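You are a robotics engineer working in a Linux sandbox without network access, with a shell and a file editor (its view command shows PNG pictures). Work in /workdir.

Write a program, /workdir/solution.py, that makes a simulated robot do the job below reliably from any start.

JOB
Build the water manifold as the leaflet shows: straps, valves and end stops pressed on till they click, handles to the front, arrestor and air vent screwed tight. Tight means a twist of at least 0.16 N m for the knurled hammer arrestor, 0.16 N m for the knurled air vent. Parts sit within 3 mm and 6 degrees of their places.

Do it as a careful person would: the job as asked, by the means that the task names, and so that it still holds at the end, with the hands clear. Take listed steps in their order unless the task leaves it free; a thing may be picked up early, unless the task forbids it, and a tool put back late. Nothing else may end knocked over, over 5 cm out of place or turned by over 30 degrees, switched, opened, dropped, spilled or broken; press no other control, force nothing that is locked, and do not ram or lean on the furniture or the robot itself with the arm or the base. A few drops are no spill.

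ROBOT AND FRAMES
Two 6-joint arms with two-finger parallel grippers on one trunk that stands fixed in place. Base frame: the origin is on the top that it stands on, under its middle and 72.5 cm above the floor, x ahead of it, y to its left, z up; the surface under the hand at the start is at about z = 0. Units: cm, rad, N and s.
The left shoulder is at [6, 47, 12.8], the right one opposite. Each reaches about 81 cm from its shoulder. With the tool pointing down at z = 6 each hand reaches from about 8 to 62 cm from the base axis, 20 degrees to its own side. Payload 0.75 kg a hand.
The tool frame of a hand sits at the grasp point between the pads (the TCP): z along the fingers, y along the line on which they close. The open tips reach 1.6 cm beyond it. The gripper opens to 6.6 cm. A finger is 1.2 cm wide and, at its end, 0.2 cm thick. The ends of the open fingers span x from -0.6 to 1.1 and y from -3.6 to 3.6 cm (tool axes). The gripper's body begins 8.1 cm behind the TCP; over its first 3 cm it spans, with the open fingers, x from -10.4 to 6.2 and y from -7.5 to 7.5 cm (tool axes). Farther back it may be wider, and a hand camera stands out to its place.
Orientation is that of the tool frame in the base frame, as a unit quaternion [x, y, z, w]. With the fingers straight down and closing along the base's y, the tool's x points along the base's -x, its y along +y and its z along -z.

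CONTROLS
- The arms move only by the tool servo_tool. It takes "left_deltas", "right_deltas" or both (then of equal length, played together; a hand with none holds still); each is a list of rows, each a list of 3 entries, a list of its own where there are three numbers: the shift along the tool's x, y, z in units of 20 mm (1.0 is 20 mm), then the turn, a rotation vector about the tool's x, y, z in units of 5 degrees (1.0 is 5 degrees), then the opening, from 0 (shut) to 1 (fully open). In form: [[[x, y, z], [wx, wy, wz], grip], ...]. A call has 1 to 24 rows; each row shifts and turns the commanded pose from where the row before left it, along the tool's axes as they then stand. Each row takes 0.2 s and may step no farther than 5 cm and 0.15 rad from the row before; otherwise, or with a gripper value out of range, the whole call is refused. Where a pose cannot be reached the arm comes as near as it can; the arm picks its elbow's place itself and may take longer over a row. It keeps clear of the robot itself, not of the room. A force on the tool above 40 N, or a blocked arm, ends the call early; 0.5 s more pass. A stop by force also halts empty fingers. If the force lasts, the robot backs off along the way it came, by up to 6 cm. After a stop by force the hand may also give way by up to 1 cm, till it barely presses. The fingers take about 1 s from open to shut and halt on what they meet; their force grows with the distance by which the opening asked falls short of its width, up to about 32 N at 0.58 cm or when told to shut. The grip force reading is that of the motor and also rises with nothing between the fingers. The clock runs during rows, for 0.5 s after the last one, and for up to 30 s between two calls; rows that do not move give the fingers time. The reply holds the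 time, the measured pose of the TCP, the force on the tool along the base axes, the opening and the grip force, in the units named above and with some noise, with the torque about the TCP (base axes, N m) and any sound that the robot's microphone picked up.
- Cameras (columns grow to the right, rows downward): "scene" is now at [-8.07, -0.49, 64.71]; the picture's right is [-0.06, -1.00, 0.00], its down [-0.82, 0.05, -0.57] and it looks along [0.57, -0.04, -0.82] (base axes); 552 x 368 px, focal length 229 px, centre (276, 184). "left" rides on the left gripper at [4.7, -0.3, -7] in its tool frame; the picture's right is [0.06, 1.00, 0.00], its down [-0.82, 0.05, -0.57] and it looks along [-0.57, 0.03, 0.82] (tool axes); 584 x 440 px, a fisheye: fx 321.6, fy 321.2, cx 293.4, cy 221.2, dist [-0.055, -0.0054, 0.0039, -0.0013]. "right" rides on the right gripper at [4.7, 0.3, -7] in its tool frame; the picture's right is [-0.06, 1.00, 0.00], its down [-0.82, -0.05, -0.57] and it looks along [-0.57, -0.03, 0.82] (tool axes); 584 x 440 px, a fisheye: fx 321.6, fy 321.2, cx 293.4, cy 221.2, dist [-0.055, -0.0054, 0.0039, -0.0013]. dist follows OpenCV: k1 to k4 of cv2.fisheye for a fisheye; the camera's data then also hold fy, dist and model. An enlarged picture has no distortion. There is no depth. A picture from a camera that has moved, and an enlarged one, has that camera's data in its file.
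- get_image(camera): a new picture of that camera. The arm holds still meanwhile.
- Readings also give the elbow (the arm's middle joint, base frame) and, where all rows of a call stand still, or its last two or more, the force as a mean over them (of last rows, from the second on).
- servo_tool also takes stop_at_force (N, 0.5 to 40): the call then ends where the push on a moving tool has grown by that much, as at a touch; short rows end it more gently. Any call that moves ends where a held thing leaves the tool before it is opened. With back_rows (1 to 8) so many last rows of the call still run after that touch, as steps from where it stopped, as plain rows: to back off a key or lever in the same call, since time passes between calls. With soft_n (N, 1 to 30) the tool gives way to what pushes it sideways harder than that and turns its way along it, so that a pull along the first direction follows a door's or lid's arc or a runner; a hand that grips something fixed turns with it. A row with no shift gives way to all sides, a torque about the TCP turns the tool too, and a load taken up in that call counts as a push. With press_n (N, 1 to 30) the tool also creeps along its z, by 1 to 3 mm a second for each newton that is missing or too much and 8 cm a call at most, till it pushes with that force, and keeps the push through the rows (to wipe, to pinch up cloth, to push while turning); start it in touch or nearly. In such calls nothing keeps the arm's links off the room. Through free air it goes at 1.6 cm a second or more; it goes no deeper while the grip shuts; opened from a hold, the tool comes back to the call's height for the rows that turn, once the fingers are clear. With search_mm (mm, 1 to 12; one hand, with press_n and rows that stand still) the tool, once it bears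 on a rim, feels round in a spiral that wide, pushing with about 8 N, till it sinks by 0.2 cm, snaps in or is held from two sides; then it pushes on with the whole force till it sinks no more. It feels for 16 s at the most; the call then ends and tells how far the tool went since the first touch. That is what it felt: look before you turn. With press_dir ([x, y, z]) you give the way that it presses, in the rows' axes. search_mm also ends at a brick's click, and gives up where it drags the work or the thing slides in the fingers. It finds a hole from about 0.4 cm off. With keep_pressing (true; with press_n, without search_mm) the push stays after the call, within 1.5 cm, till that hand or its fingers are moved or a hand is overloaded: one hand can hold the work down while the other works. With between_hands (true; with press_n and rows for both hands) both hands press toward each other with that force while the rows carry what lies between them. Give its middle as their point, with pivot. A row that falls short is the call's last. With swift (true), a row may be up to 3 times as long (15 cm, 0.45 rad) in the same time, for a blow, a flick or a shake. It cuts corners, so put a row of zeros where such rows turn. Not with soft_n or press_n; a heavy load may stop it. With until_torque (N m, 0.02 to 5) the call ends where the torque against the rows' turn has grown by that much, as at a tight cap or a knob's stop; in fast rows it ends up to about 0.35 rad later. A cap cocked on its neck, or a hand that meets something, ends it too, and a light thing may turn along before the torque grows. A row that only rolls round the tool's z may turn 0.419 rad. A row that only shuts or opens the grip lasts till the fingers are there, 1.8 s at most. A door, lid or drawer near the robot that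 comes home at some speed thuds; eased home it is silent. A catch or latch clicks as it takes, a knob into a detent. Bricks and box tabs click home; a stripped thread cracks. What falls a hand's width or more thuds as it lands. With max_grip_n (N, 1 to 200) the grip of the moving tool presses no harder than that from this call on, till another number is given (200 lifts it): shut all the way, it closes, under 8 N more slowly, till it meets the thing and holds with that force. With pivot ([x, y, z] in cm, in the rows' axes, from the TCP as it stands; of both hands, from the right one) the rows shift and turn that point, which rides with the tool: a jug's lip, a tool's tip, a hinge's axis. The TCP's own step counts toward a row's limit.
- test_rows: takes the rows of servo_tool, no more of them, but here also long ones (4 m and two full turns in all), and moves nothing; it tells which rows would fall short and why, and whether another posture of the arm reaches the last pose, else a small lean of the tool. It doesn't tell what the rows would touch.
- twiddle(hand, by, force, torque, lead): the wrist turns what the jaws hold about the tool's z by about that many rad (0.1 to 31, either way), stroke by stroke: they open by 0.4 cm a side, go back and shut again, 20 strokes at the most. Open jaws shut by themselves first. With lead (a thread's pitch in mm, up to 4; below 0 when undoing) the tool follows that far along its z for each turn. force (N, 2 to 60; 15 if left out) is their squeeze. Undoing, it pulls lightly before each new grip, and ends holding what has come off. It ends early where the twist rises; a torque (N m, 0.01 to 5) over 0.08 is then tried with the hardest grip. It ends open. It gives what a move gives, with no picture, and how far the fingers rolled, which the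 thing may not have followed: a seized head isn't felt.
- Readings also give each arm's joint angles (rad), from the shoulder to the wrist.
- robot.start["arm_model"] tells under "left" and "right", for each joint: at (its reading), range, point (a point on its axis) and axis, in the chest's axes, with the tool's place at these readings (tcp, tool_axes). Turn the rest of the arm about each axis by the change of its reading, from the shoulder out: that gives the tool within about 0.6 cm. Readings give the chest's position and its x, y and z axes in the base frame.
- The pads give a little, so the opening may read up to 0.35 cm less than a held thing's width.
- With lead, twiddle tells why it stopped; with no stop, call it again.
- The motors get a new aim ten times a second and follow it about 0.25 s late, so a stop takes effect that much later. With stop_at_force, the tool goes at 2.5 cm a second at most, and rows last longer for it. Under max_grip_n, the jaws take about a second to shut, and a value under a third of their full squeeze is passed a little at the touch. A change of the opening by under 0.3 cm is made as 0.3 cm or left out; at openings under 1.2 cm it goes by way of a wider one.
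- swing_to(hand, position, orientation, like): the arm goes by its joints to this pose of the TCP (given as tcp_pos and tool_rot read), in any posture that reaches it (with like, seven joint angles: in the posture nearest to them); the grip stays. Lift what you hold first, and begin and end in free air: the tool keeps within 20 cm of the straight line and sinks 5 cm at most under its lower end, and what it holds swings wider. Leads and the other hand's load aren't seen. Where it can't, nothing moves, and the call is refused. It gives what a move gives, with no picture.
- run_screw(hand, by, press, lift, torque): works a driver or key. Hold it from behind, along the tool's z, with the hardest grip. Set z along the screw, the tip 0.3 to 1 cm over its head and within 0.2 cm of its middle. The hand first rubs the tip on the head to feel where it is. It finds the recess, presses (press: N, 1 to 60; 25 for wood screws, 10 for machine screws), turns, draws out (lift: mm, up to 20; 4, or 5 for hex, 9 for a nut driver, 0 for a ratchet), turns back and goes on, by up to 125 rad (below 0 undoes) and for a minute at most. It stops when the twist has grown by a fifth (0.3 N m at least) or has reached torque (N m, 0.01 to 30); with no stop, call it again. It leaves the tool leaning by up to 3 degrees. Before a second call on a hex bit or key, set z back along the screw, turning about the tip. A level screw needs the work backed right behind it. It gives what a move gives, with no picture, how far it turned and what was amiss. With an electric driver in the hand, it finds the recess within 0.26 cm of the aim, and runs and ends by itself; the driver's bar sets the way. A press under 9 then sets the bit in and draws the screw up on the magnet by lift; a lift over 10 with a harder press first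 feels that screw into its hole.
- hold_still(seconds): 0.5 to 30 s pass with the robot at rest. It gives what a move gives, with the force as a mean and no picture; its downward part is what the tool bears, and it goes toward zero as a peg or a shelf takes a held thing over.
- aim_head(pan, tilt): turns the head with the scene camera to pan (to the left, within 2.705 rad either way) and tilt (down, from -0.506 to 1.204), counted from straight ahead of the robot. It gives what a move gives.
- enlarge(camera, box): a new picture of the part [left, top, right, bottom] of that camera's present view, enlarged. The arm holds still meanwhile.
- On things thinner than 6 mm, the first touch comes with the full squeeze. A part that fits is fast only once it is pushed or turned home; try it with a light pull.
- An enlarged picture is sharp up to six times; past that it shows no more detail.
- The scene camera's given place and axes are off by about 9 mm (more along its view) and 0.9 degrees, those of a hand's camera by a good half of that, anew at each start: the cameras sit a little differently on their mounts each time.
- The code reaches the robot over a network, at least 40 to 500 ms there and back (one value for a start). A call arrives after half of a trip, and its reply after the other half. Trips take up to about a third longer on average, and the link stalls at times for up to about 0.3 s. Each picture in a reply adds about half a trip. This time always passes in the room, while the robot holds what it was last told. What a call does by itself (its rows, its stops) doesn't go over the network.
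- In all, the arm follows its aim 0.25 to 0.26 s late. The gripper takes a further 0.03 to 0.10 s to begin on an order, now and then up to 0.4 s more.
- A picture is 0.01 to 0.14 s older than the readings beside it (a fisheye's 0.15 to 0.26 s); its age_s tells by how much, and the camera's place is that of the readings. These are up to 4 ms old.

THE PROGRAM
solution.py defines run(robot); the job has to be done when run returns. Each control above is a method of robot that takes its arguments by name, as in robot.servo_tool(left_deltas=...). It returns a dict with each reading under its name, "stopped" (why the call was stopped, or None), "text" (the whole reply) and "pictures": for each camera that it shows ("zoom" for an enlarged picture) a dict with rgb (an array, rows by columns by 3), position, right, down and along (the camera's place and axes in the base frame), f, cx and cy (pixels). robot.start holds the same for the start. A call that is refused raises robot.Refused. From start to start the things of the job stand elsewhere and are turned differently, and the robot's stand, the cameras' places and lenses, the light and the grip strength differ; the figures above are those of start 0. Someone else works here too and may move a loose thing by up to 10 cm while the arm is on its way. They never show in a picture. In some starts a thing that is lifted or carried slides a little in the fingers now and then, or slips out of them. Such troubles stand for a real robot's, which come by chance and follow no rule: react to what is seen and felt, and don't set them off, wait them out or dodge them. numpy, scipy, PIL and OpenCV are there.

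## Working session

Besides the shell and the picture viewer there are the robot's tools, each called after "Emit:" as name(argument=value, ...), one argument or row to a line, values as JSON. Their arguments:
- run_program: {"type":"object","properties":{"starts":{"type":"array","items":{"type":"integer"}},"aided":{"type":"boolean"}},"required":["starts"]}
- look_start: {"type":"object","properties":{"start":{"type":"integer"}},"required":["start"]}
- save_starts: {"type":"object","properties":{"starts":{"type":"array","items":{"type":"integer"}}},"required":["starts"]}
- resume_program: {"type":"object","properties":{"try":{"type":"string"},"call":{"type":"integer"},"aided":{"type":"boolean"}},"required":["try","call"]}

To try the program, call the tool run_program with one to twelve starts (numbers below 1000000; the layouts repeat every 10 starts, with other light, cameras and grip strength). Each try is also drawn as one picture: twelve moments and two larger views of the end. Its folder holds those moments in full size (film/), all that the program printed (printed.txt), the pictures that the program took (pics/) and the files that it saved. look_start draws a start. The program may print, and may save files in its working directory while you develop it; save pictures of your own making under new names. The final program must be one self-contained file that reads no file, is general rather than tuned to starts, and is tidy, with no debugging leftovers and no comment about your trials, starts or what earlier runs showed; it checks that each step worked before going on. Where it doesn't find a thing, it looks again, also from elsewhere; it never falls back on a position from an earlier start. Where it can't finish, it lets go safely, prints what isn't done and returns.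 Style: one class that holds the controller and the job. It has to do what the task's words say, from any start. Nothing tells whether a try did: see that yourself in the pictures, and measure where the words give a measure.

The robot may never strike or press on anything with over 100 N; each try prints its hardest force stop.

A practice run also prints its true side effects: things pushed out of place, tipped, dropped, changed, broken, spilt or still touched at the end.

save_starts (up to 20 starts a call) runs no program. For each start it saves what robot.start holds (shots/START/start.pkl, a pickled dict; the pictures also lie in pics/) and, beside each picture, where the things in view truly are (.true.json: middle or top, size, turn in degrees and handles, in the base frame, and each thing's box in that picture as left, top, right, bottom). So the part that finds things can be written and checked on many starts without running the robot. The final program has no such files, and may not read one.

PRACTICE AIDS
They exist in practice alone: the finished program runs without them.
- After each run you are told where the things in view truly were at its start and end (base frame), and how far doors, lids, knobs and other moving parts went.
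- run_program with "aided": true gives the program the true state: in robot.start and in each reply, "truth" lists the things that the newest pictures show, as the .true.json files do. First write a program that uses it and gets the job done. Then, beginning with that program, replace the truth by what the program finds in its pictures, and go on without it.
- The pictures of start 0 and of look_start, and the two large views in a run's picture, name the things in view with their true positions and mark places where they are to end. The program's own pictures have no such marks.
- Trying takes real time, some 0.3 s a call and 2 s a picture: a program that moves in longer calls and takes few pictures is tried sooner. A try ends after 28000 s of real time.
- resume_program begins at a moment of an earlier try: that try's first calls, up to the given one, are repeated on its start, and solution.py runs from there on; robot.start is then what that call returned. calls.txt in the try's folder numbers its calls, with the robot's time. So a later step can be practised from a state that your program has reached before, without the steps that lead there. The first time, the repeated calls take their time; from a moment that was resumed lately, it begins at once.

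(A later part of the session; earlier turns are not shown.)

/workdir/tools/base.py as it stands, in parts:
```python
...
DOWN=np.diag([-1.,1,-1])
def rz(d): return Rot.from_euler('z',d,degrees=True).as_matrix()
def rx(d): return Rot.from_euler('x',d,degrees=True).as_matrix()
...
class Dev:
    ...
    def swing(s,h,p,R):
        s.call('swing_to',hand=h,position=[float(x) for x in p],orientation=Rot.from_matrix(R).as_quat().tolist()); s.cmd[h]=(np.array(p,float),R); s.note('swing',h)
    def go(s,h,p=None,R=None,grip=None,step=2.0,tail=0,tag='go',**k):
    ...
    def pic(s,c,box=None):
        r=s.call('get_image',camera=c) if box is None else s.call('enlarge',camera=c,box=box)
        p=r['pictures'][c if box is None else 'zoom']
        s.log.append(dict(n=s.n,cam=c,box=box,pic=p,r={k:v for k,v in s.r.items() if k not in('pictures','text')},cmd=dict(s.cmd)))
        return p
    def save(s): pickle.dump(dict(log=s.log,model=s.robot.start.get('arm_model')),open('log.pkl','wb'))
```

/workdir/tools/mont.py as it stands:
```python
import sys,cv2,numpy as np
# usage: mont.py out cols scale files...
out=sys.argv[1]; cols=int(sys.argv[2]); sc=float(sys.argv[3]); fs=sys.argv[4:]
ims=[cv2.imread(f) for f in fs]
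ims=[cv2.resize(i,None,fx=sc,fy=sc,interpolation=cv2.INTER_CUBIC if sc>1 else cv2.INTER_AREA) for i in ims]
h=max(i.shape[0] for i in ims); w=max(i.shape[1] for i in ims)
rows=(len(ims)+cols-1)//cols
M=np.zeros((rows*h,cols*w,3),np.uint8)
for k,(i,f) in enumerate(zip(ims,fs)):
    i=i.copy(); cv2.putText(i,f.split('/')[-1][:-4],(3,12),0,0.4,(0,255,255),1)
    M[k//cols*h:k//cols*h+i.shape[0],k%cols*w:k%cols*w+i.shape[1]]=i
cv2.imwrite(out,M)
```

```bash
cd /workdir; cat runs/004_start0/printed.txt | cut -c1-220; ls runs/004_start0/pics/*.png | xargs -n1 basename | tr '\n' ' '
```

```text
1 go l t 1.2 p [33.46 11.22 21.56] err [ 0.02 -0.01 -0.01] rot [ 1.03  0.69 -0.34] F [1.9, -2.5, 0.5] T [0.06, 0.05, 0.03] w 6.6 0.1  
2 go r t 2.6 p [ 31.81 -15.16  27.46] err [-0.06 -0.02  0.02] rot [-1.03  1.03  0.46] F [-1.0, -1.8, -0.2] T [0.02, -0.06, -0.03] w 6.6 0.0  
3 swing l t 4.3 p [30.25 44.86 27.61] err [ 0.25 -0.14 -0.39] rot [0.   0.69 0.  ] F [2.1, -1.0, 1.6] T [0.0, -0.04, 0.04] w 6.6 0.1  
4 go l t 5.7 p [30.2  44.86 27.6 ] err [ 0.2  -0.14 -0.4 ] rot [ 0.    0.8  -0.11] F [2.7, -0.9, 2.2] T [-0.01, -0.03, 0.05] w 6.6 0.1  
5 swing r t 6.8 p [22.1  -9.84 20.91] err [ 0.1   0.16 -1.09] rot [-1.6   0.57  0.34] F [0.3, 3.4, 1.3] T [-0.03, 0.02, 0.03] w 6.6 0.1  
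6 go r t 8.2 p [22.07 -9.92 20.87] err [ 0.07  0.08 -1.13] rot [-1.49  0.57  0.23] F [2.7, 3.9, 1.7] T [-0.01, 0.05, 0.0] w 6.6 0.1  
10 small r t 9.4 p [22.07 -9.92 20.87] err [-0.08  0.08 -1.13] rot [-1.49  0.57  0.23] F [1.7, 3.8, 0.1] T [-0.04, 0.05, 0.01] w 6.6 0.0  
11 small r t 10.2 p [22.1  -9.94 20.88] err [-0.2   0.06 -1.12] rot [-1.49  0.57  0.11] F [0.6, 0.5, 0.1] T [0.04, 0.01, -0.04] w 6.6 0.1  
12 small r t 11.0 p [22.27 -9.98 20.87] err [-0.18  0.02 -1.13] rot [-1.49  0.57  0.  ] F [-0.4, -0.4, -1.5] T [0.04, 0.01, -0.01] w 6.6 0.1  
13 small r t 11.8 p [ 22.37 -10.07  20.88] err [-0.23 -0.07 -1.12] rot [-1.49  0.57  0.  ] F [-1.3, -0.3, -1.0] T [0.02, 0.0, -0.05] w 6.6 0.0  
14 small r t 12.6 p [ 22.39 -10.09  20.9 ] err [-0.36 -0.09 -1.1 ] rot [-1.49  0.57  0.  ] F [-1.9, -1.5, -1.7] T [0.05, -0.02, -0.03] w 6.6 0.1  
15 small r t 13.3 p [ 22.39 -10.08  20.91] err [-0.21 -0.08 -1.09] rot [-1.49  0.57  0.  ] F [-0.1, -0.7, 0.2] T [0.07, 0.0, -0.01] w 6.6 0.0  
16 small r t 14.1 p [ 22.4  -10.08  20.92] err [-0.05 -0.08 -1.08] rot [-1.49  0.57  0.  ] F [0.9, -0.7, -0.6] T [0.02, 0.0, 0.02] w 6.6 0.1  
17 small r t 14.9 p [ 22.4  -10.08  20.93] err [ 0.1  -0.08 -1.07] rot [-1.38  0.46  0.  ] F [1.4, 0.6, -0.6] T [-0.02, 0.06, 0.05] w 6.6 0.0  
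18 small r t 15.7 p [ 22.4  -10.05  20.91] err [ 0.25 -0.05 -1.09] rot [-1.38  0.46  0.  ] F [2.0, 3.0, 1.5] T [-0.01, 0.05, 0.02] w 6.6 0.0  
19 small r t 16.5 p [22.24 -9.95 20.9 ] err [ 0.24  0.05 -1.1 ] rot [-1.38  0.46 -0.11] F [2.1, 3.3, 0.7] T [0.03, 0.0, 0.04] w 6.6 0.0  
20 small r t 17.3 p [22.21 -9.97 20.91] err [ 0.21 -0.12 -1.09] rot [-1.38  0.46 -0.11] F [1.4, 0.5, -0.2] T [0.03, 0.01, 0.05] w 6.6 0.0  
21 small r t 18.1 p [22.1  -9.98 20.93] err [ 0.1  -0.28 -1.07] rot [-1.49  0.57 -0.11] F [-0.4, -2.6, -1.7] T [0.05, 0.03, 0.07] w 6.6 0.1  
22 small r t 18.9 p [22.11 -9.91 21.13] err [ 0.11 -0.36 -0.87] rot [-1.26  0.46 -0.11] F [0.6, -3.1, -1.8] T [0.06, 0.01, 0.03] w 6.6 0.1  
23 small r t 19.7 p [22.12 -9.7  21.32] err [ 0.12 -0.3  -0.68] rot [-1.15  0.34 -0.11] F [-1.4, -3.7, -1.9] T [0.05, -0.01, 0.02] w 6.6 0.1  
24 small r t 20.5 p [22.09 -9.55 21.25] err [ 0.09 -0.3  -0.75] rot [-1.15  0.34 -0.11] F [-1.6, -3.0, -1.3] T [0.06, -0.02, 0.04] w 6.6 0.2  
25 small r t 21.3 p [22.08 -9.55 21.25] err [ 0.08 -0.15 -0.75] rot [-1.15  0.34 -0.11] F [-0.2, -1.0, -0.5] T [0.03, 0.02, 0.04] w 6.6 0.1  
26 small r t 22.1 p [22.09 -9.52 21.2 ] err [ 0.09  0.03 -0.8 ] rot [-1.03  0.34 -0.11] F [1.0, 2.7, 2.0] T [-0.05, 0.01, 0.04] w 6.6 0.1  
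27 small r t 22.9 p [22.04 -9.6  21.02] err [ 0.04  0.1  -0.98] rot [-1.38  0.46 -0.11] F [1.6, 3.0, 0.8] T [-0.02, 0.01, 0.0] w 6.6 0.0  
28 small r t 23.6 p [22.03 -9.68 20.9 ] err [ 0.03  0.17 -1.1 ] rot [-1.49  0.46 -0.11] F [2.1, 4.1, 2.0] T [-0.04, 0.01, -0.01] w 6.6 0.0  
29 small r t 24.4 p [21.94 -9.85 20.85] err [-0.06  0.15 -1.15] rot [-1.49  0.46 -0.11] F [2.0, 3.5, 1.5] T [0.0, 0.01, -0.05] w 6.6 0.0  
30 small r t 25.2 p [21.93 -9.89 20.85] err [-0.07  0.11 -1.3 ] rot [-1.72  0.57 -0.11] F [0.8, 1.9, 0.0] T [0.05, -0.04, -0.05] w 6.6 0.0  
31 small r t 26.0 p [21.91 -9.97 20.87] err [-0.09  0.03 -1.43] rot [-1.83  0.69 -0.11] F [0.4, 3.1, -0.7] T [0.01, 0.02, -0.03] w 6.6 0.0  
32 small r t 26.8 p [ 21.85 -10.06  20.9 ] err [-0.15 -0.06 -1.55] rot [-2.18  0.8  -0.11] F [0.1, 0.4, -2.6] T [0.01, 0.01, -0.03] w 6.6 0.0  
33 small r t 27.6 p [ 21.86 -10.06  21.08] err [-0.14 -0.06 -1.52] rot [-2.06  0.8  -0.11] F [-0.2, 0.3, -1.5] T [0.06, -0.04, 0.0] w 6.6 0.1  
34 small r t 28.4 p [ 21.84 -10.09  21.24] err [-0.16 -0.09 -1.51] rot [-2.06  0.8  -0.11] F [0.5, -0.1, -1.6] T [0.04, -0.03, -0.01] w 6.6 0.0  
35 small r t 29.2 p [ 21.85 -10.08  21.27] err [-0.15 -0.08 -1.33] rot [-2.06  0.8  -0.11] F [0.4, -0.7, -2.0] T [-0.04, 0.02, -0.01] w 6.6 0.0  
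36 small r t 30.0 p [21.9  -9.97 21.26] err [-0.1   0.03 -1.19] rot [-1.83  0.57 -0.11] F [-0.6, 2.0, -0.4] T [-0.01, 0.02, -0.01] w 6.6 0.0  
37 small r t 30.8 p [21.94 -9.9  21.29] err [-0.06  0.1  -1.01] rot [-1.6   0.57 -0.11] F [0.8, 3.1, 1.0] T [-0.02, 0.02, -0.02] w 6.6 0.0  
38 small r t 31.6 p [21.98 -9.81 21.24] err [-0.02  0.19 -0.91] rot [-1.26  0.46 -0.11] F [1.7, 3.1, 1.3] T [-0.03, 0.06, -0.05] w 6.6 0.1  
39 small r t 32.4 p [21.96 -9.89 20.98] err [-0.04  0.11 -1.02] rot [-1.38  0.46 -0.11] F [2.3, 4.2, 2.5] T [-0.05, 0.02, -0.04] w 6.6 0.1  
40 go r t 34.1 p [24.01 -3.31 19.13] err [ 0.01 -0.31 -0.87] rot [-1.26  0.46  0.  ] F [-1.5, -4.7, -2.7] T [0.04, 0.0, 0.0] w 6.6 0.0  
42 go r t 36.9 p [ 25.84 -15.89  13.25] err [-0.16  0.11 -0.75] rot [-1.26  0.69 -0.11] F [0.9, 3.6, -0.6] T [-0.06, 0.04, -0.04] w 6.6 0.1  
44 go r t 38.6 p [ 29.58 -16.21   9.63] err [-0.42 -0.21 -0.37] rot [-0.69  0.46 -0.11] F [-1.3, -0.1, 0.7] T [-0.04, 0.04, -0.07] w 6.6 0.1  
46 go r t 41.5 p [ 29.77 -21.91  11.2 ] err [-0.23  0.09 -0.8 ] rot [-0.97  0.76 -0.1 ] F [2.2, 4.0, -0.7] T [-0.02, 0.04, -0.02] w 6.6 0.1  
48 go r t 46.2 p [31.94 -8.5  11.1 ] err [-0.06 -0.5  -0.9 ] rot [-1.08  0.89  0.1 ] F [-1.7, -3.6, -1.4] T [0.02, -0.04, 0.06] w 6.6 0.1  
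50 go r t 49.2 p [28.13  4.7  12.91] err [ 0.13 -0.3  -1.09] rot [-1.15  0.57 -0.57] F [-2.6, -6.3, -1.9] T [0.03, -0.02, 0.0] w 6.6 0.1  
52 go r t 50.1 p [28.3   5.12 12.68] err [-3.7  -5.88  1.68] rot [-1.15  0.57 -0.46] F [-1.5, -4.4, -1.2] T [0.04, -0.03, -0.06] w 6.6 0.0  right hand out of reach, approached as far as the arm can: row 1 (row 1: the arm
54 go r t 54.0 p [26.24 -5.21 26.15] err [-3.76 -5.21  1.15] rot [-1.78  0.81  0.16] F [3.4, 6.2, 2.9] T [0.0, 0.04, -0.03] w 6.6 0.1  
57 go r t 61.1 p [30.31 -8.17 26.12] err [-3.69 -5.17  1.12] rot [-1.7   1.22  0.65] F [1.3, 2.7, 0.7] T [0.02, 0.0, 0.02] w 6.6 0.0  
59 go r t 65.1 p [36.16 -8.5  19.98] err [-3.84 -5.5   1.98] rot [-0.69  0.34 -0.34] F [-0.1, 0.5, 0.9] T [-0.02, 0.05, -0.01] w 6.6 0.1  
61 go r t 67.6 p [21.5  -8.56 16.44] err [ 1.5  -5.56  2.44] rot [-1.64  7.05 -0.01] F [1.5, 4.8, 0.5] T [-0.05, 0.03, 0.02] w 6.6 0.1  right hand out of reach, approached as far as the arm can: row 9 (row 9: the arm wou
63 go r t 70.2 p [36.35 -8.62 18.67] err [ 0.35 -5.62  0.67] rot [-0.81  2.77  0.06] F [-4.3, -5.1, -1.8] T [0.03, -0.07, -0.01] w 6.6 0.0  right hand out of reach, approached as far as the arm can: row 9 (row 9: joint 5
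65 go r t 72.9 p [ 30.19 -21.86  12.98] err [ 0.19 -5.86  0.98] rot [-0.69  3.44 -0.11] F [2.6, 1.6, 0.6] T [0.02, 0.0, 0.02] w 6.6 0.1  
68 go r t 75.0 p [ 30.15 -21.89  12.98] err [ 0.15 -5.89  0.98] rot [-0.69  3.32 -0.11] F [2.9, 2.6, 0.7] T [-0.01, 0.05, 0.01] w 4.6 0.0  
70 go r t 76.9 p [ 30.14 -21.9   12.97] err [ 0.14 -5.9   0.97] rot [-0.69  3.32 -0.11] F [2.9, 0.9, 0.9] T [-0.04, 0.04, 0.0] w 2.6 0.0  
72 go r t 78.8 p [ 30.13 -21.91  12.96] err [ 0.13 -5.91  0.96] rot [-0.69  3.32 -0.23] F [2.2, 1.4, 0.1] T [-0.04, 0.02, 0.05] w 1.3 0.1  
74 go r t 80.8 p [ 30.11 -21.91  12.97] err [ 0.11 -5.91  0.97] rot [-0.69  3.44 -0.11] F [1.7, 1.7, -1.0] T [0.07, -0.04, 0.03] w 0.0 24.8  
76 go r t 83.1 p [ 30.28 -17.78  23.2 ] err [ 0.28 -5.78  1.2 ] rot [-0.8   3.09 -0.23] F [-2.6, -3.0, -2.8] T [0.01, 0.01, 0.06] w 6.6 0.2  
77 swing l t 85.1 p [28.13 14.19 25.61] err [ 0.13  0.19 -0.39] rot [ 0.52 -0.33 -0.09] F [0.2, 0.0, 1.6] T [0.05, -0.03, -0.03] w 6.6 0.1  
000_left.png 000_right.png 000_scene.png 008_right.png 009_scene.png 010_zoom.png 046_right.png 049_right.png 051_right.png 053_right.png 056_right.png 058_right.png 060_right.png 063_right.png 067_right.png 070_right.png 072_right.png 075_right.png 077_right.png 078_zoom.png 080_right.png 083_right.png 085_right.png 087_right.png 091_left.png 092_scene.png 
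```

```bash
cd /workdir; P=runs/004_start0/pics; python3 tools/mont.py /tmp/a.png 3 1.1 $P/{008_right,049_right,051_right,053_right,070_right,010_zoom,083_right,087_right,091_left}.png
```

```text
(no output)
```

View /tmp/a.png

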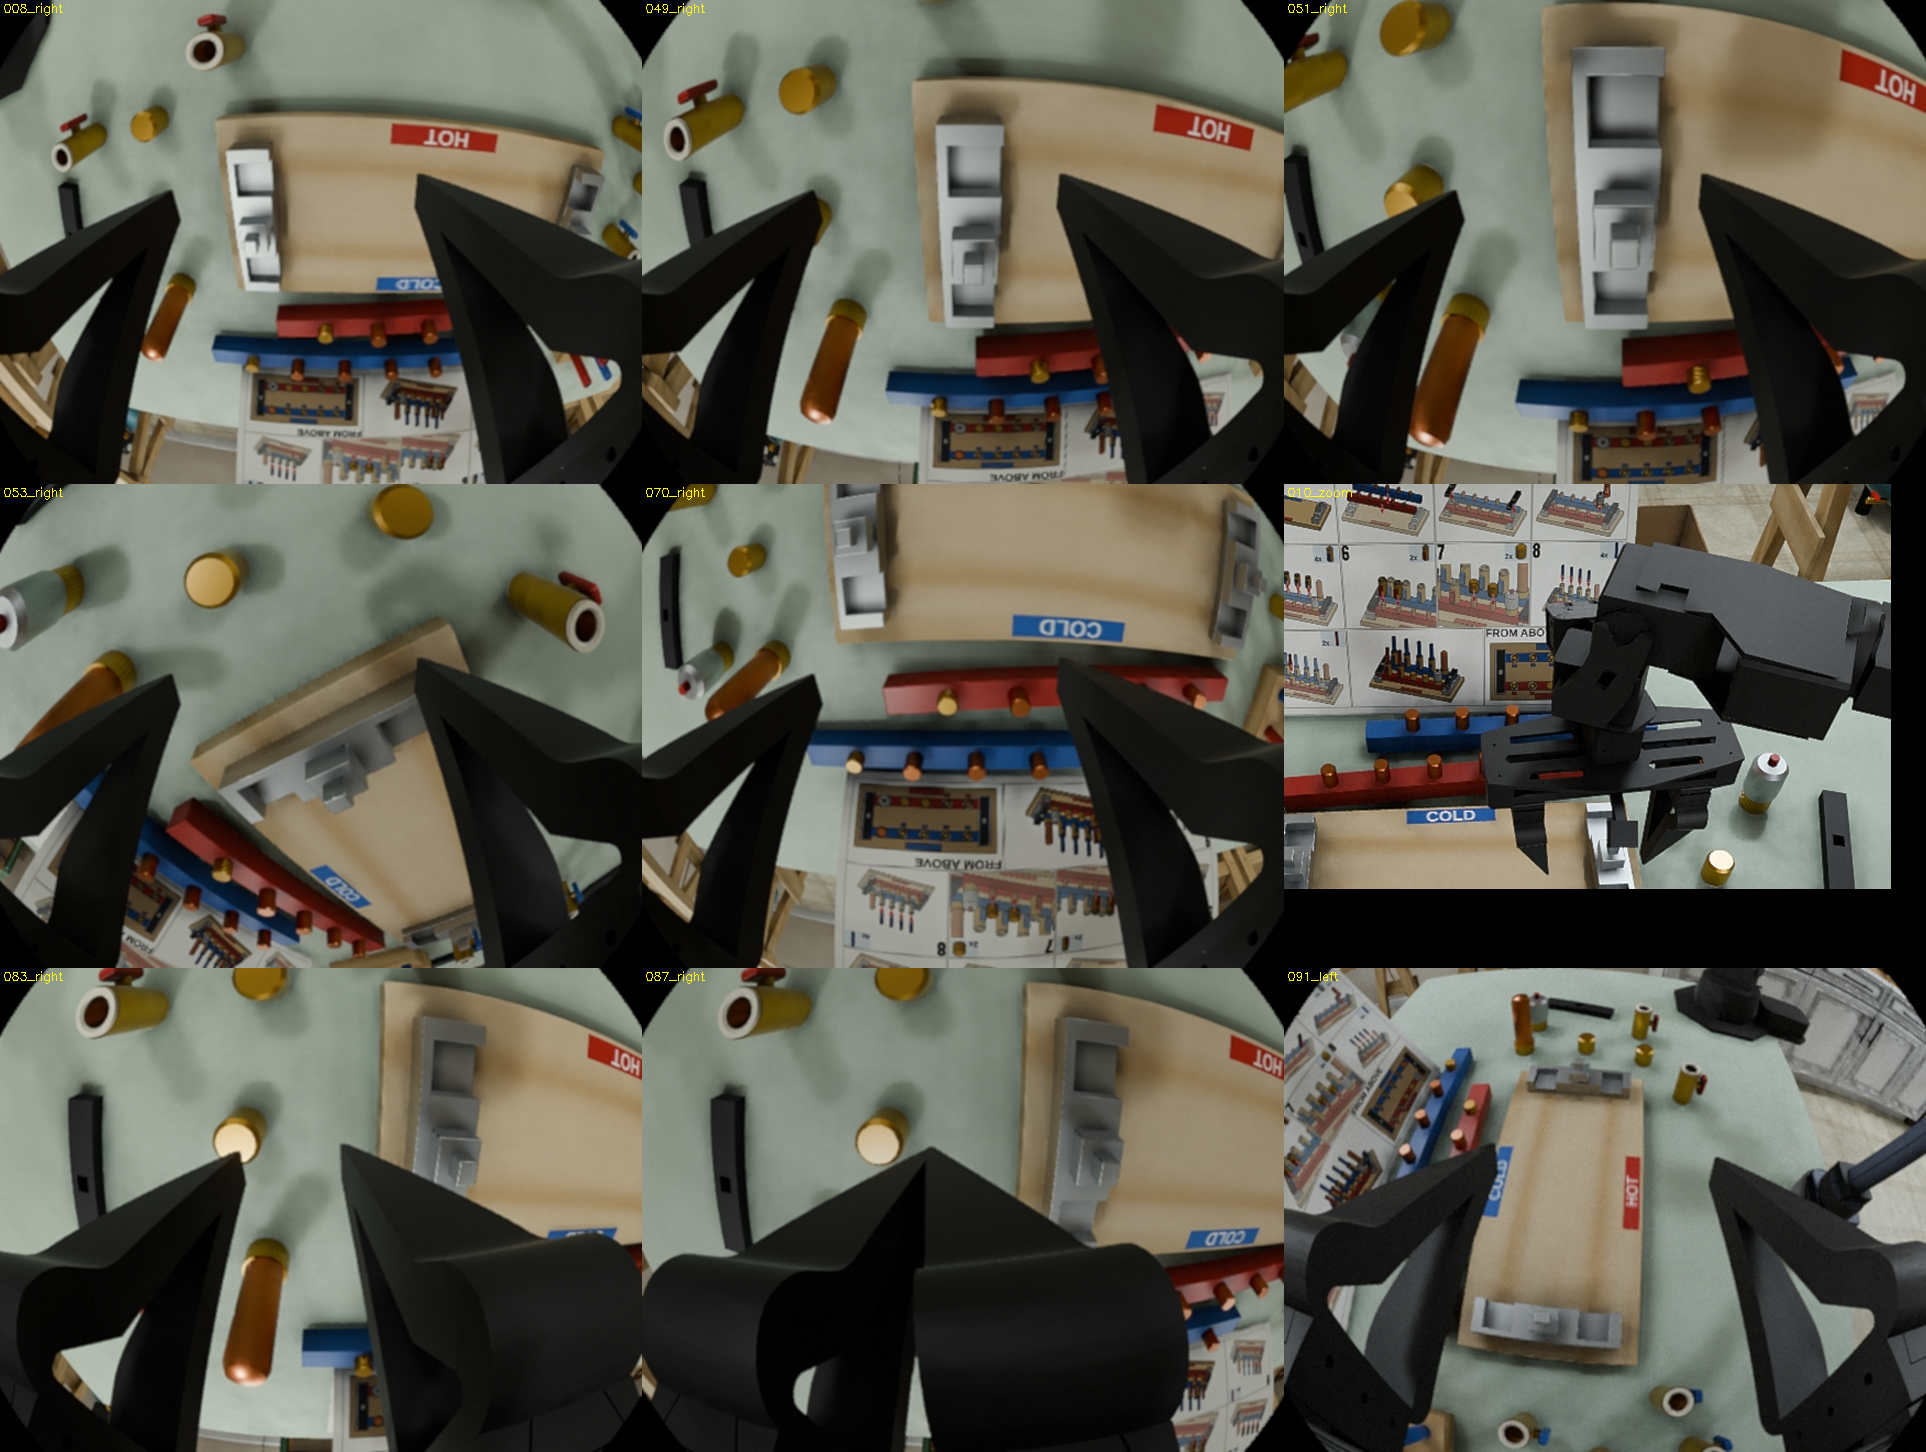

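```bash
cd /workdir; cat runs/004_start0/pics/078_zoom.json runs/004_start0/pics/077_right.json; cat > /tmp/e.py <<'EOF'
def run(robot):
    d=Dev(robot)
    h='right'
    d.swing('left',[30,45,28],DOWN)
    d.swing(h,[26,-16,14],DOWN); d.go(h,tail=3); d.pic(h)
    for box in ([0,0,584,440],[100,0,484,290],[200,50,400,200],[146,0,438,220]): 
        p=d.pic(h,box); print({k:v for k,v in p.items() if k!='rgb'},p['rgb'].shape)
    # side views of bracket
    for p,R in [([28,-10,12],rz(90)@DOWN),([28,-10,12],rz(-90)@DOWN),([28,-16,10],DOWN),([36,-23,15],DOWN),([33,-33,12],DOWN),([15,-20,12],rz(20)@DOWN)]:
        d.swing(h,p,R); d.go(h,tail=2); d.pic(h); d.pic(h,[100,0,484,290])
    d.swing(h,[30,-12,22],DOWN)
    d.swing('left',[27,12,17],rx(-75)@rz(-90)@DOWN); d.pic('left'); d.pic('scene'); d.pic('left',[100,0,484,290])
    d.swing(h,[30,-12,22],rz(90)@DOWN); d.pic('left');  d.pic('left',[100,0,484,290])
    d.save()
EOF
cat tools/base.py /tmp/e.py > solution.py
```

```text
{"position": [25.8, -21.44, 20.2], "right": [0.0607, 0.9981, -0.0154], "down": [0.8483, -0.0434, 0.5277], "along": [0.5261, -0.0451, -0.8492], "f": 521.2, "cx": 295.3, "cy": 400.6, "age_s": 0.156}{"position": [25.8, -21.44, 20.19], "right": [0.0607, 0.9981, -0.0155], "down": [0.8483, -0.0433, 0.5277], "along": [0.5261, -0.0452, -0.8492], "f": 321.6, "cx": 293.4, "cy": 221.2, "fy": 321.2, "dist": [-0.055, -0.0054, 0.0039, -0.0013], "model": "fisheye", "age_s": 0.16}
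```

Emit:
run_program(
  starts=[0],
)

```text
start 0: the program ran to its end; ended at 32 s after 40 calls; force stops 0; side effects: none; picture: runs/005_start0/film.png
truly, at the start (base frame, cm): blue manifold bar middle [51.1, -7.0, 2.4], turned -90.0 degrees; blue pex pipe middle [43.0, 32.7, 4.9], turned -90.0 degrees; blue pex pipe middle [48.0, 32.7, 4.9], turned -90.0 degrees; blue pex pipe middle [53.0, 32.8, 4.9], turned -90.0 degrees; blue pex pipe middle [43.0, 27.7, 4.9], turned -90.0 degrees; red manifold bar middle [44.5, 1.5, 2.4], turned -87.0 degrees; red pex pipe middle [48.0, 27.7, 4.9], turned -90.0 degrees; red pex pipe middle [53.0, 27.8, 4.9], turned -90.0 degrees; blue shut-off valve middle [19.9, 21.1, 3.1], turned -82.0 degrees; blue shut-off valve middle [25.6, 27.8, 3.1], turned -75.0 degrees; blue shut-off valve middle [16.6, 26.7, 3.1], turned -68.0 degrees; blue shut-off valve middle [32.9, 25.1, 3.1], turned -98.0 degrees; knurled hammer arrestor middle [41.7, -25.2, 5.4], turned -74.0 degrees; red shut-off valve middle [17.1, -17.0, 3.1], turned -81.0 degrees; red shut-off valve middle [23.1, -31.4, 3.1], turned -83.0 degrees; brass end stop middle [23.3, -24.1, 1.5], turned -93.0 degrees
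truly, at the end (base frame, cm): blue manifold bar middle [51.1, -7.0, 2.4], turned -90.0 degrees; blue pex pipe middle [43.0, 32.7, 4.9], turned -90.0 degrees; blue pex pipe middle [48.0, 32.7, 4.9], turned -90.0 degrees; blue pex pipe middle [53.0, 32.8, 4.9], turned -90.0 degrees; blue pex pipe middle [43.0, 27.7, 4.9], turned -90.0 degrees; red manifold bar middle [44.5, 1.5, 2.4], turned -87.0 degrees; red pex pipe middle [48.0, 27.7, 4.9], turned -90.0 degrees; red pex pipe middle [53.0, 27.8, 4.9], turned -90.0 degrees; blue shut-off valve middle [19.9, 21.1, 3.1], turned -82.0 degrees; blue shut-off valve middle [25.6, 27.8, 3.1], turned -75.0 degrees; blue shut-off valve middle [16.6, 26.7, 3.1], turned -68.0 degrees; blue shut-off valve middle [32.9, 25.1, 3.1], turned -98.0 degrees; knurled hammer arrestor middle [41.7, -25.2, 5.4], turned -74.0 degrees; red shut-off valve middle [17.1, -17.0, 3.1], turned -81.0 degrees; red shut-off valve middle [23.1, -31.4, 3.1], turned -83.0 degrees; brass end stop middle [23.3, -24.1, 1.5], turned -93.0 degrees
83, -0.04,  0.56]), 'along': array([ 0.56, -0.05, -0.83]), 'f': 792.2, 'cx': 270.6, 'cy': 569.8, 'age_s': 0.18} (584, 584, 3)
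{'position': array([ 21.4 , -15.65,  20.06]), 'right': array([ 0.06,  1.  , -0.02]), 'down': array([ 0.83, -0.04,  0.56]), 'along': array([ 0.56, -0.05, -0.83]), 'f': 455.3, 'cx': 295.4, 'cy': 514.6, 'age_s': 0.166} (584, 584, 3)
9 swing r t 7.2 p [ 27.95 -10.47  11.23] err [-0.05 -0.47 -0.77] rot [-1.22  0.73 -0.65] F [-2.2, -3.7, -0.4] T [0.02, -0.01, -0.02] w 6.6 0.0  
10 go r t 8.4 p [ 27.95 -10.45  11.25] err [-0.05 -0.45 -0.75] rot [-1.13  0.65 -0.65] F [-2.2, -3.2, -0.5] T [0.05, -0.05, -0.01] w 6.6 0.0  
13 swing r t 11.8 p [ 27.95 -10.33  11.26] err [-0.05 -0.33 -0.74] rot [-1.05  0.57  0.32] F [-0.4, -1.5, -1.3] T [0.01, -0.04, -0.01] w 6.6 0.0  
14 go r t 12.9 p [ 27.95 -10.32  11.27] err [-0.05 -0.32 -0.73] rot [-1.05  0.57  0.16] F [-0.5, -1.4, -1.1] T [0.02, -0.02, 0.04] w 6.6 0.0  
17 swing r t 15.2 p [ 27.77 -16.03   9.04] err [-0.23 -0.03 -0.96] rot [-1.37  1.15  0.11] F [1.5, 2.4, 0.3] T [-0.01, -0.01, -0.04] w 6.6 0.0  
18 go r t 16.4 p [ 27.81 -15.99   9.04] err [-0.19  0.01 -0.96] rot [-1.26  1.03  0.11] F [1.1, 3.2, -1.1] T [-0.02, 0.03, 0.0] w 6.6 0.0  
21 swing r t 17.8 p [ 35.67 -23.17  13.56] err [-0.33 -0.17 -1.44] rot [-1.37  1.72 -0.34] F [0.2, -0.1, -3.0] T [0.01, 0.0, -0.03] w 6.6 0.2  
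22 go r t 19.0 p [ 35.69 -23.16  13.63] err [-0.31 -0.16 -1.37] rot [-1.26  1.72 -0.23] F [0.0, 0.6, -1.3] T [0.01, -0.03, -0.03] w 6.6 0.1  
25 swing r t 20.4 p [ 32.89 -32.88  11.39] err [-0.11  0.12 -0.61] rot [-0.46  1.15  0.  ] F [2.9, 2.2, -0.5] T [-0.01, 0.03, -0.02] w 6.6 0.1  
26 go r t 21.6 p [ 32.84 -32.91  11.35] err [-0.16  0.09 -0.65] rot [-0.46  1.15  0.  ] F [2.8, 2.7, 0.3] T [0.0, 0.05, -0.01] w 6.6 0.0  
29 swing r t 23.5 p [ 15.05 -20.15  11.42] err [ 0.05 -0.15 -0.58] rot [-1.21  0.25 -0.08] F [0.9, 2.7, 0.6] T [0.0, 0.06, 0.05] w 6.6 0.1  
30 go r t 24.7 p [ 15.05 -20.17  11.42] err [ 0.05 -0.17 -0.58] rot [-1.21  0.25 -0.08] F [1.7, 2.5, 0.6] T [-0.04, 0.03, 0.06] w 6.6 0.0  
33 swing r t 26.7 p [ 29.71 -12.12  21.2 ] err [-0.29 -0.12 -0.8 ] rot [-1.26  0.69  0.69] F [-2.2, -3.0, -2.0] T [0.02, -0.05, 0.06] w 6.6 0.1  
34 swing l t 29.5 p [27.12 12.17 16.79] err [ 0.12  0.17 -0.21] rot [0.4  0.44 0.17] F [1.2, 0.3, 1.3] T [0.01, 0.03, -0.05] w 6.6 0.1  
38 swing r t 31.8 p [ 29.83 -11.97  21.22] err [-0.17  0.03 -0.78] rot [-1.05  0.73  0.  ] F [-0.3, 0.6, -1.0] T [-0.02, -0.02, -0.04] w 6.6 0.2
```

```bash
cd /workdir; P=runs/005_start0/pics; grep position runs/005_start0/printed.txt | sed "s/.*'f'/f/"; python3 tools/mont.py /tmp/a.png 4 0.82 $(ls $P/*zoom.png)
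```

```text
f: 136.1, 'cx': 291.8, 'cy': 291.8, 'age_s': 0.177} (584, 584, 3)
f: 310.2, 'cx': 295.1, 'cy': 421.0, 'age_s': 0.174} (584, 584, 3)
f: 792.2, 'cx': 270.6, 'cy': 569.8, 'age_s': 0.18} (584, 584, 3)
f: 455.3, 'cx': 295.4, 'cy': 514.6, 'age_s': 0.166} (584, 584, 3)
```

View /tmp/a.png

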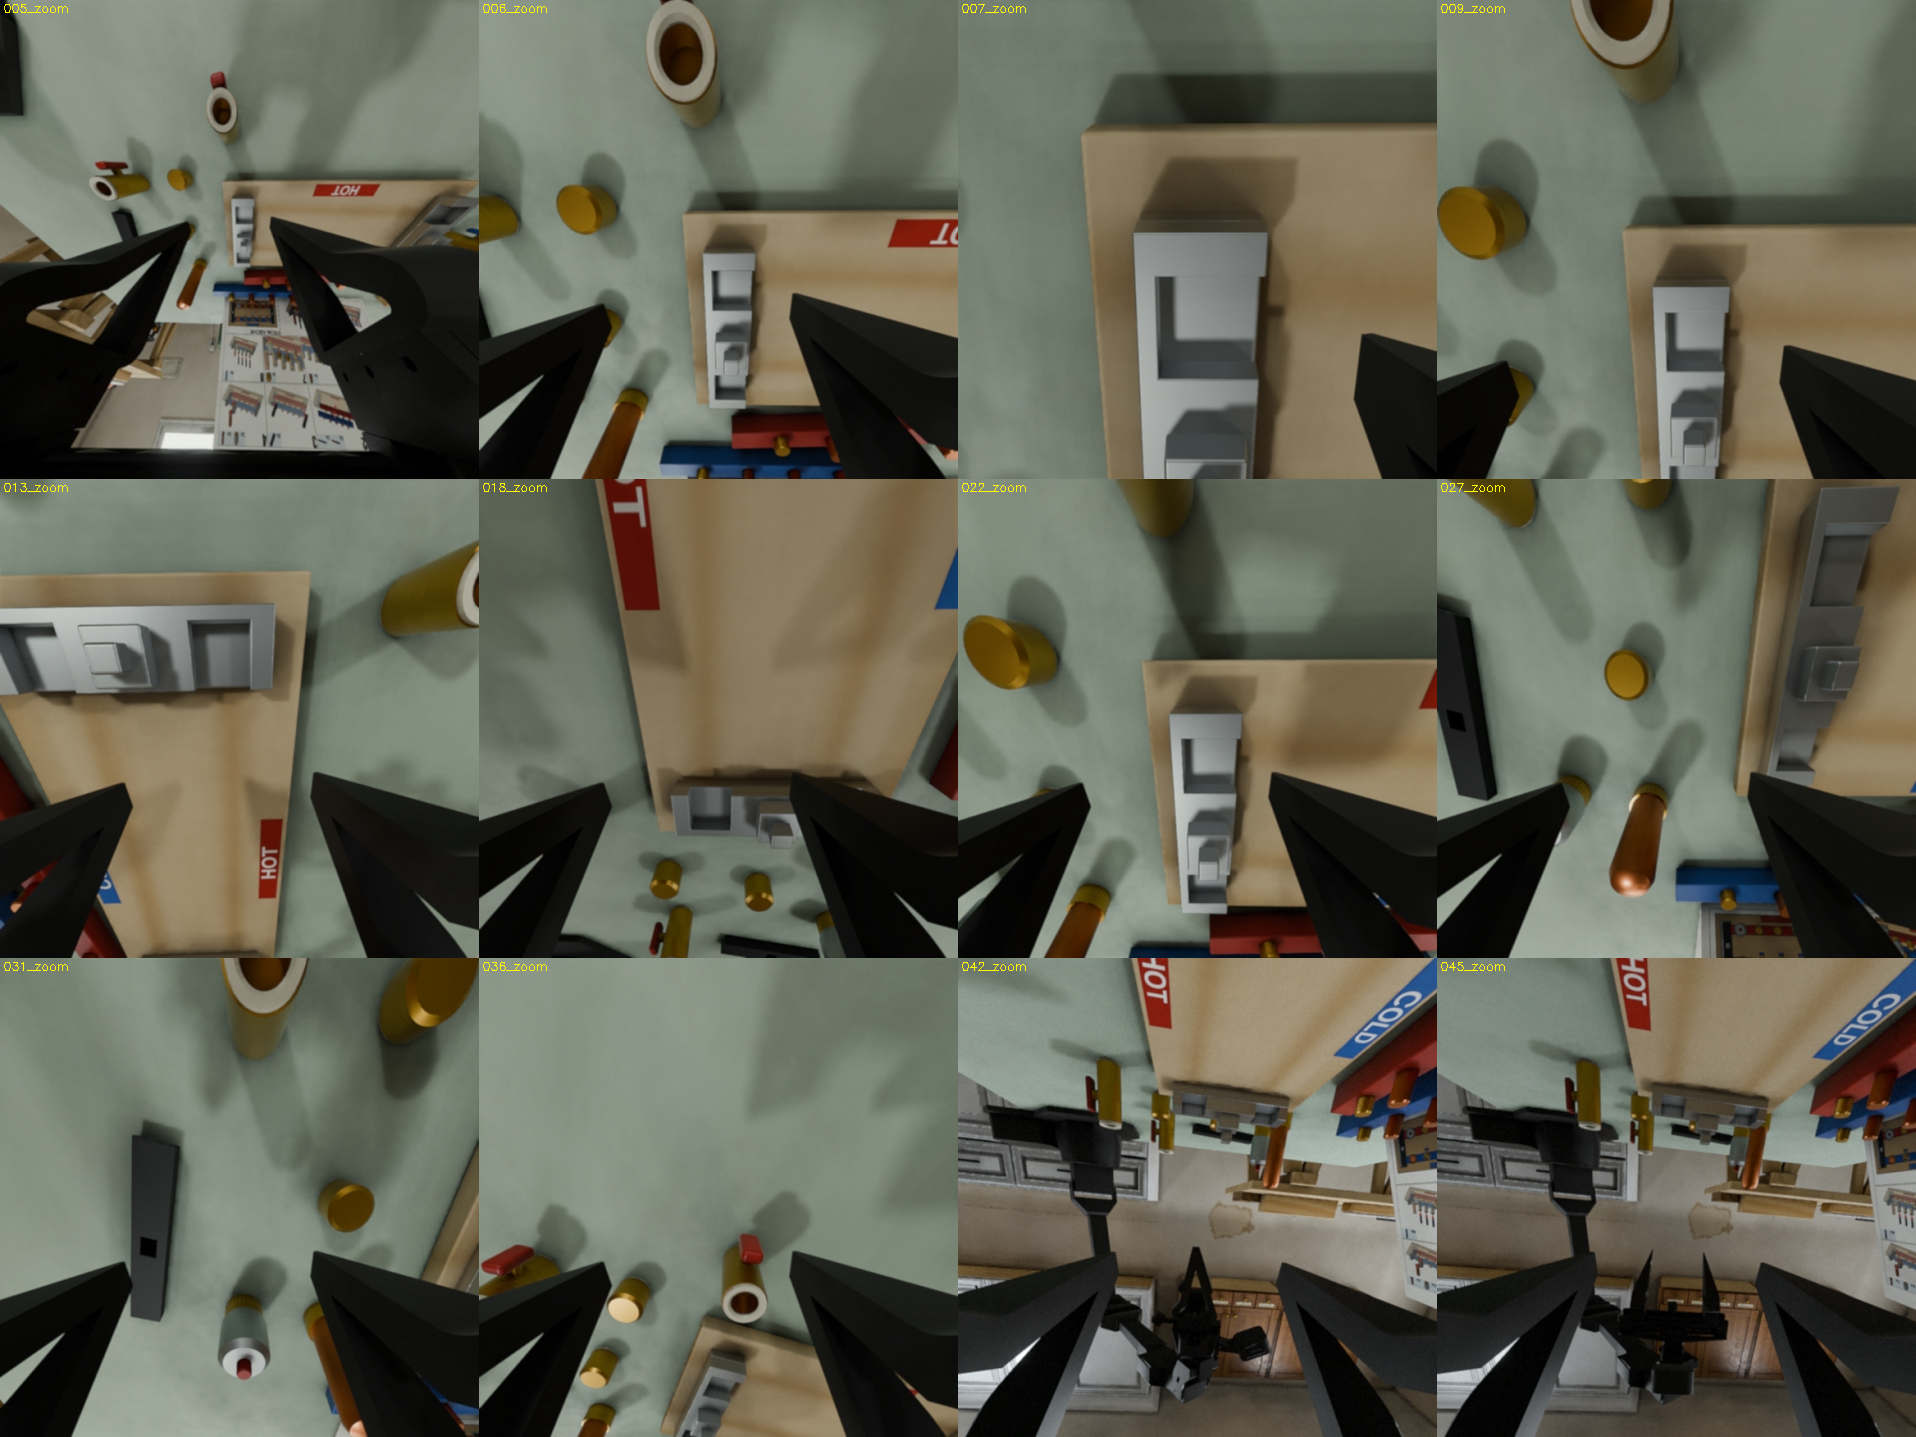

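```bash
cd /workdir; P=runs/005_start0/pics; python3 - <<'EOF'
import cv2,numpy as np
P='runs/005_start0/pics/'
a=cv2.imread(P+'013_zoom.png')[100:300,0:400]; b=cv2.imread(P+'042_zoom.png')[130:260,220:480]; c=cv2.imread(P+'018_zoom.png')[350:470,210:470]
g=cv2.imread(P+'042_zoom.png')[330:560,170:400][::-1,::-1]; g2=cv2.imread(P+'045_zoom.png')[330:560,170:400][::-1,::-1]
f=lambda i,s:cv2.resize(i,None,fx=s,fy=s,interpolation=cv2.INTER_CUBIC)
gam=lambda i:(255*(i/255.)**0.5).astype(np.uint8)
M=np.zeros((1300,1900,3),np.uint8)
def put(i,x,y): M[y:y+i.shape[0],x:x+i.shape[1]]=i
put(f(a,2.5),0,0); put(f(b,3.4),1005,0); put(f(c,2.6),0,520); put(gam(f(g,2.6)),690,520); put(gam(f(g2,2.6)),1295,520)
cv2.imwrite('/tmp/a.png',M[:1130])
EOF
```

```text
(no output)
```

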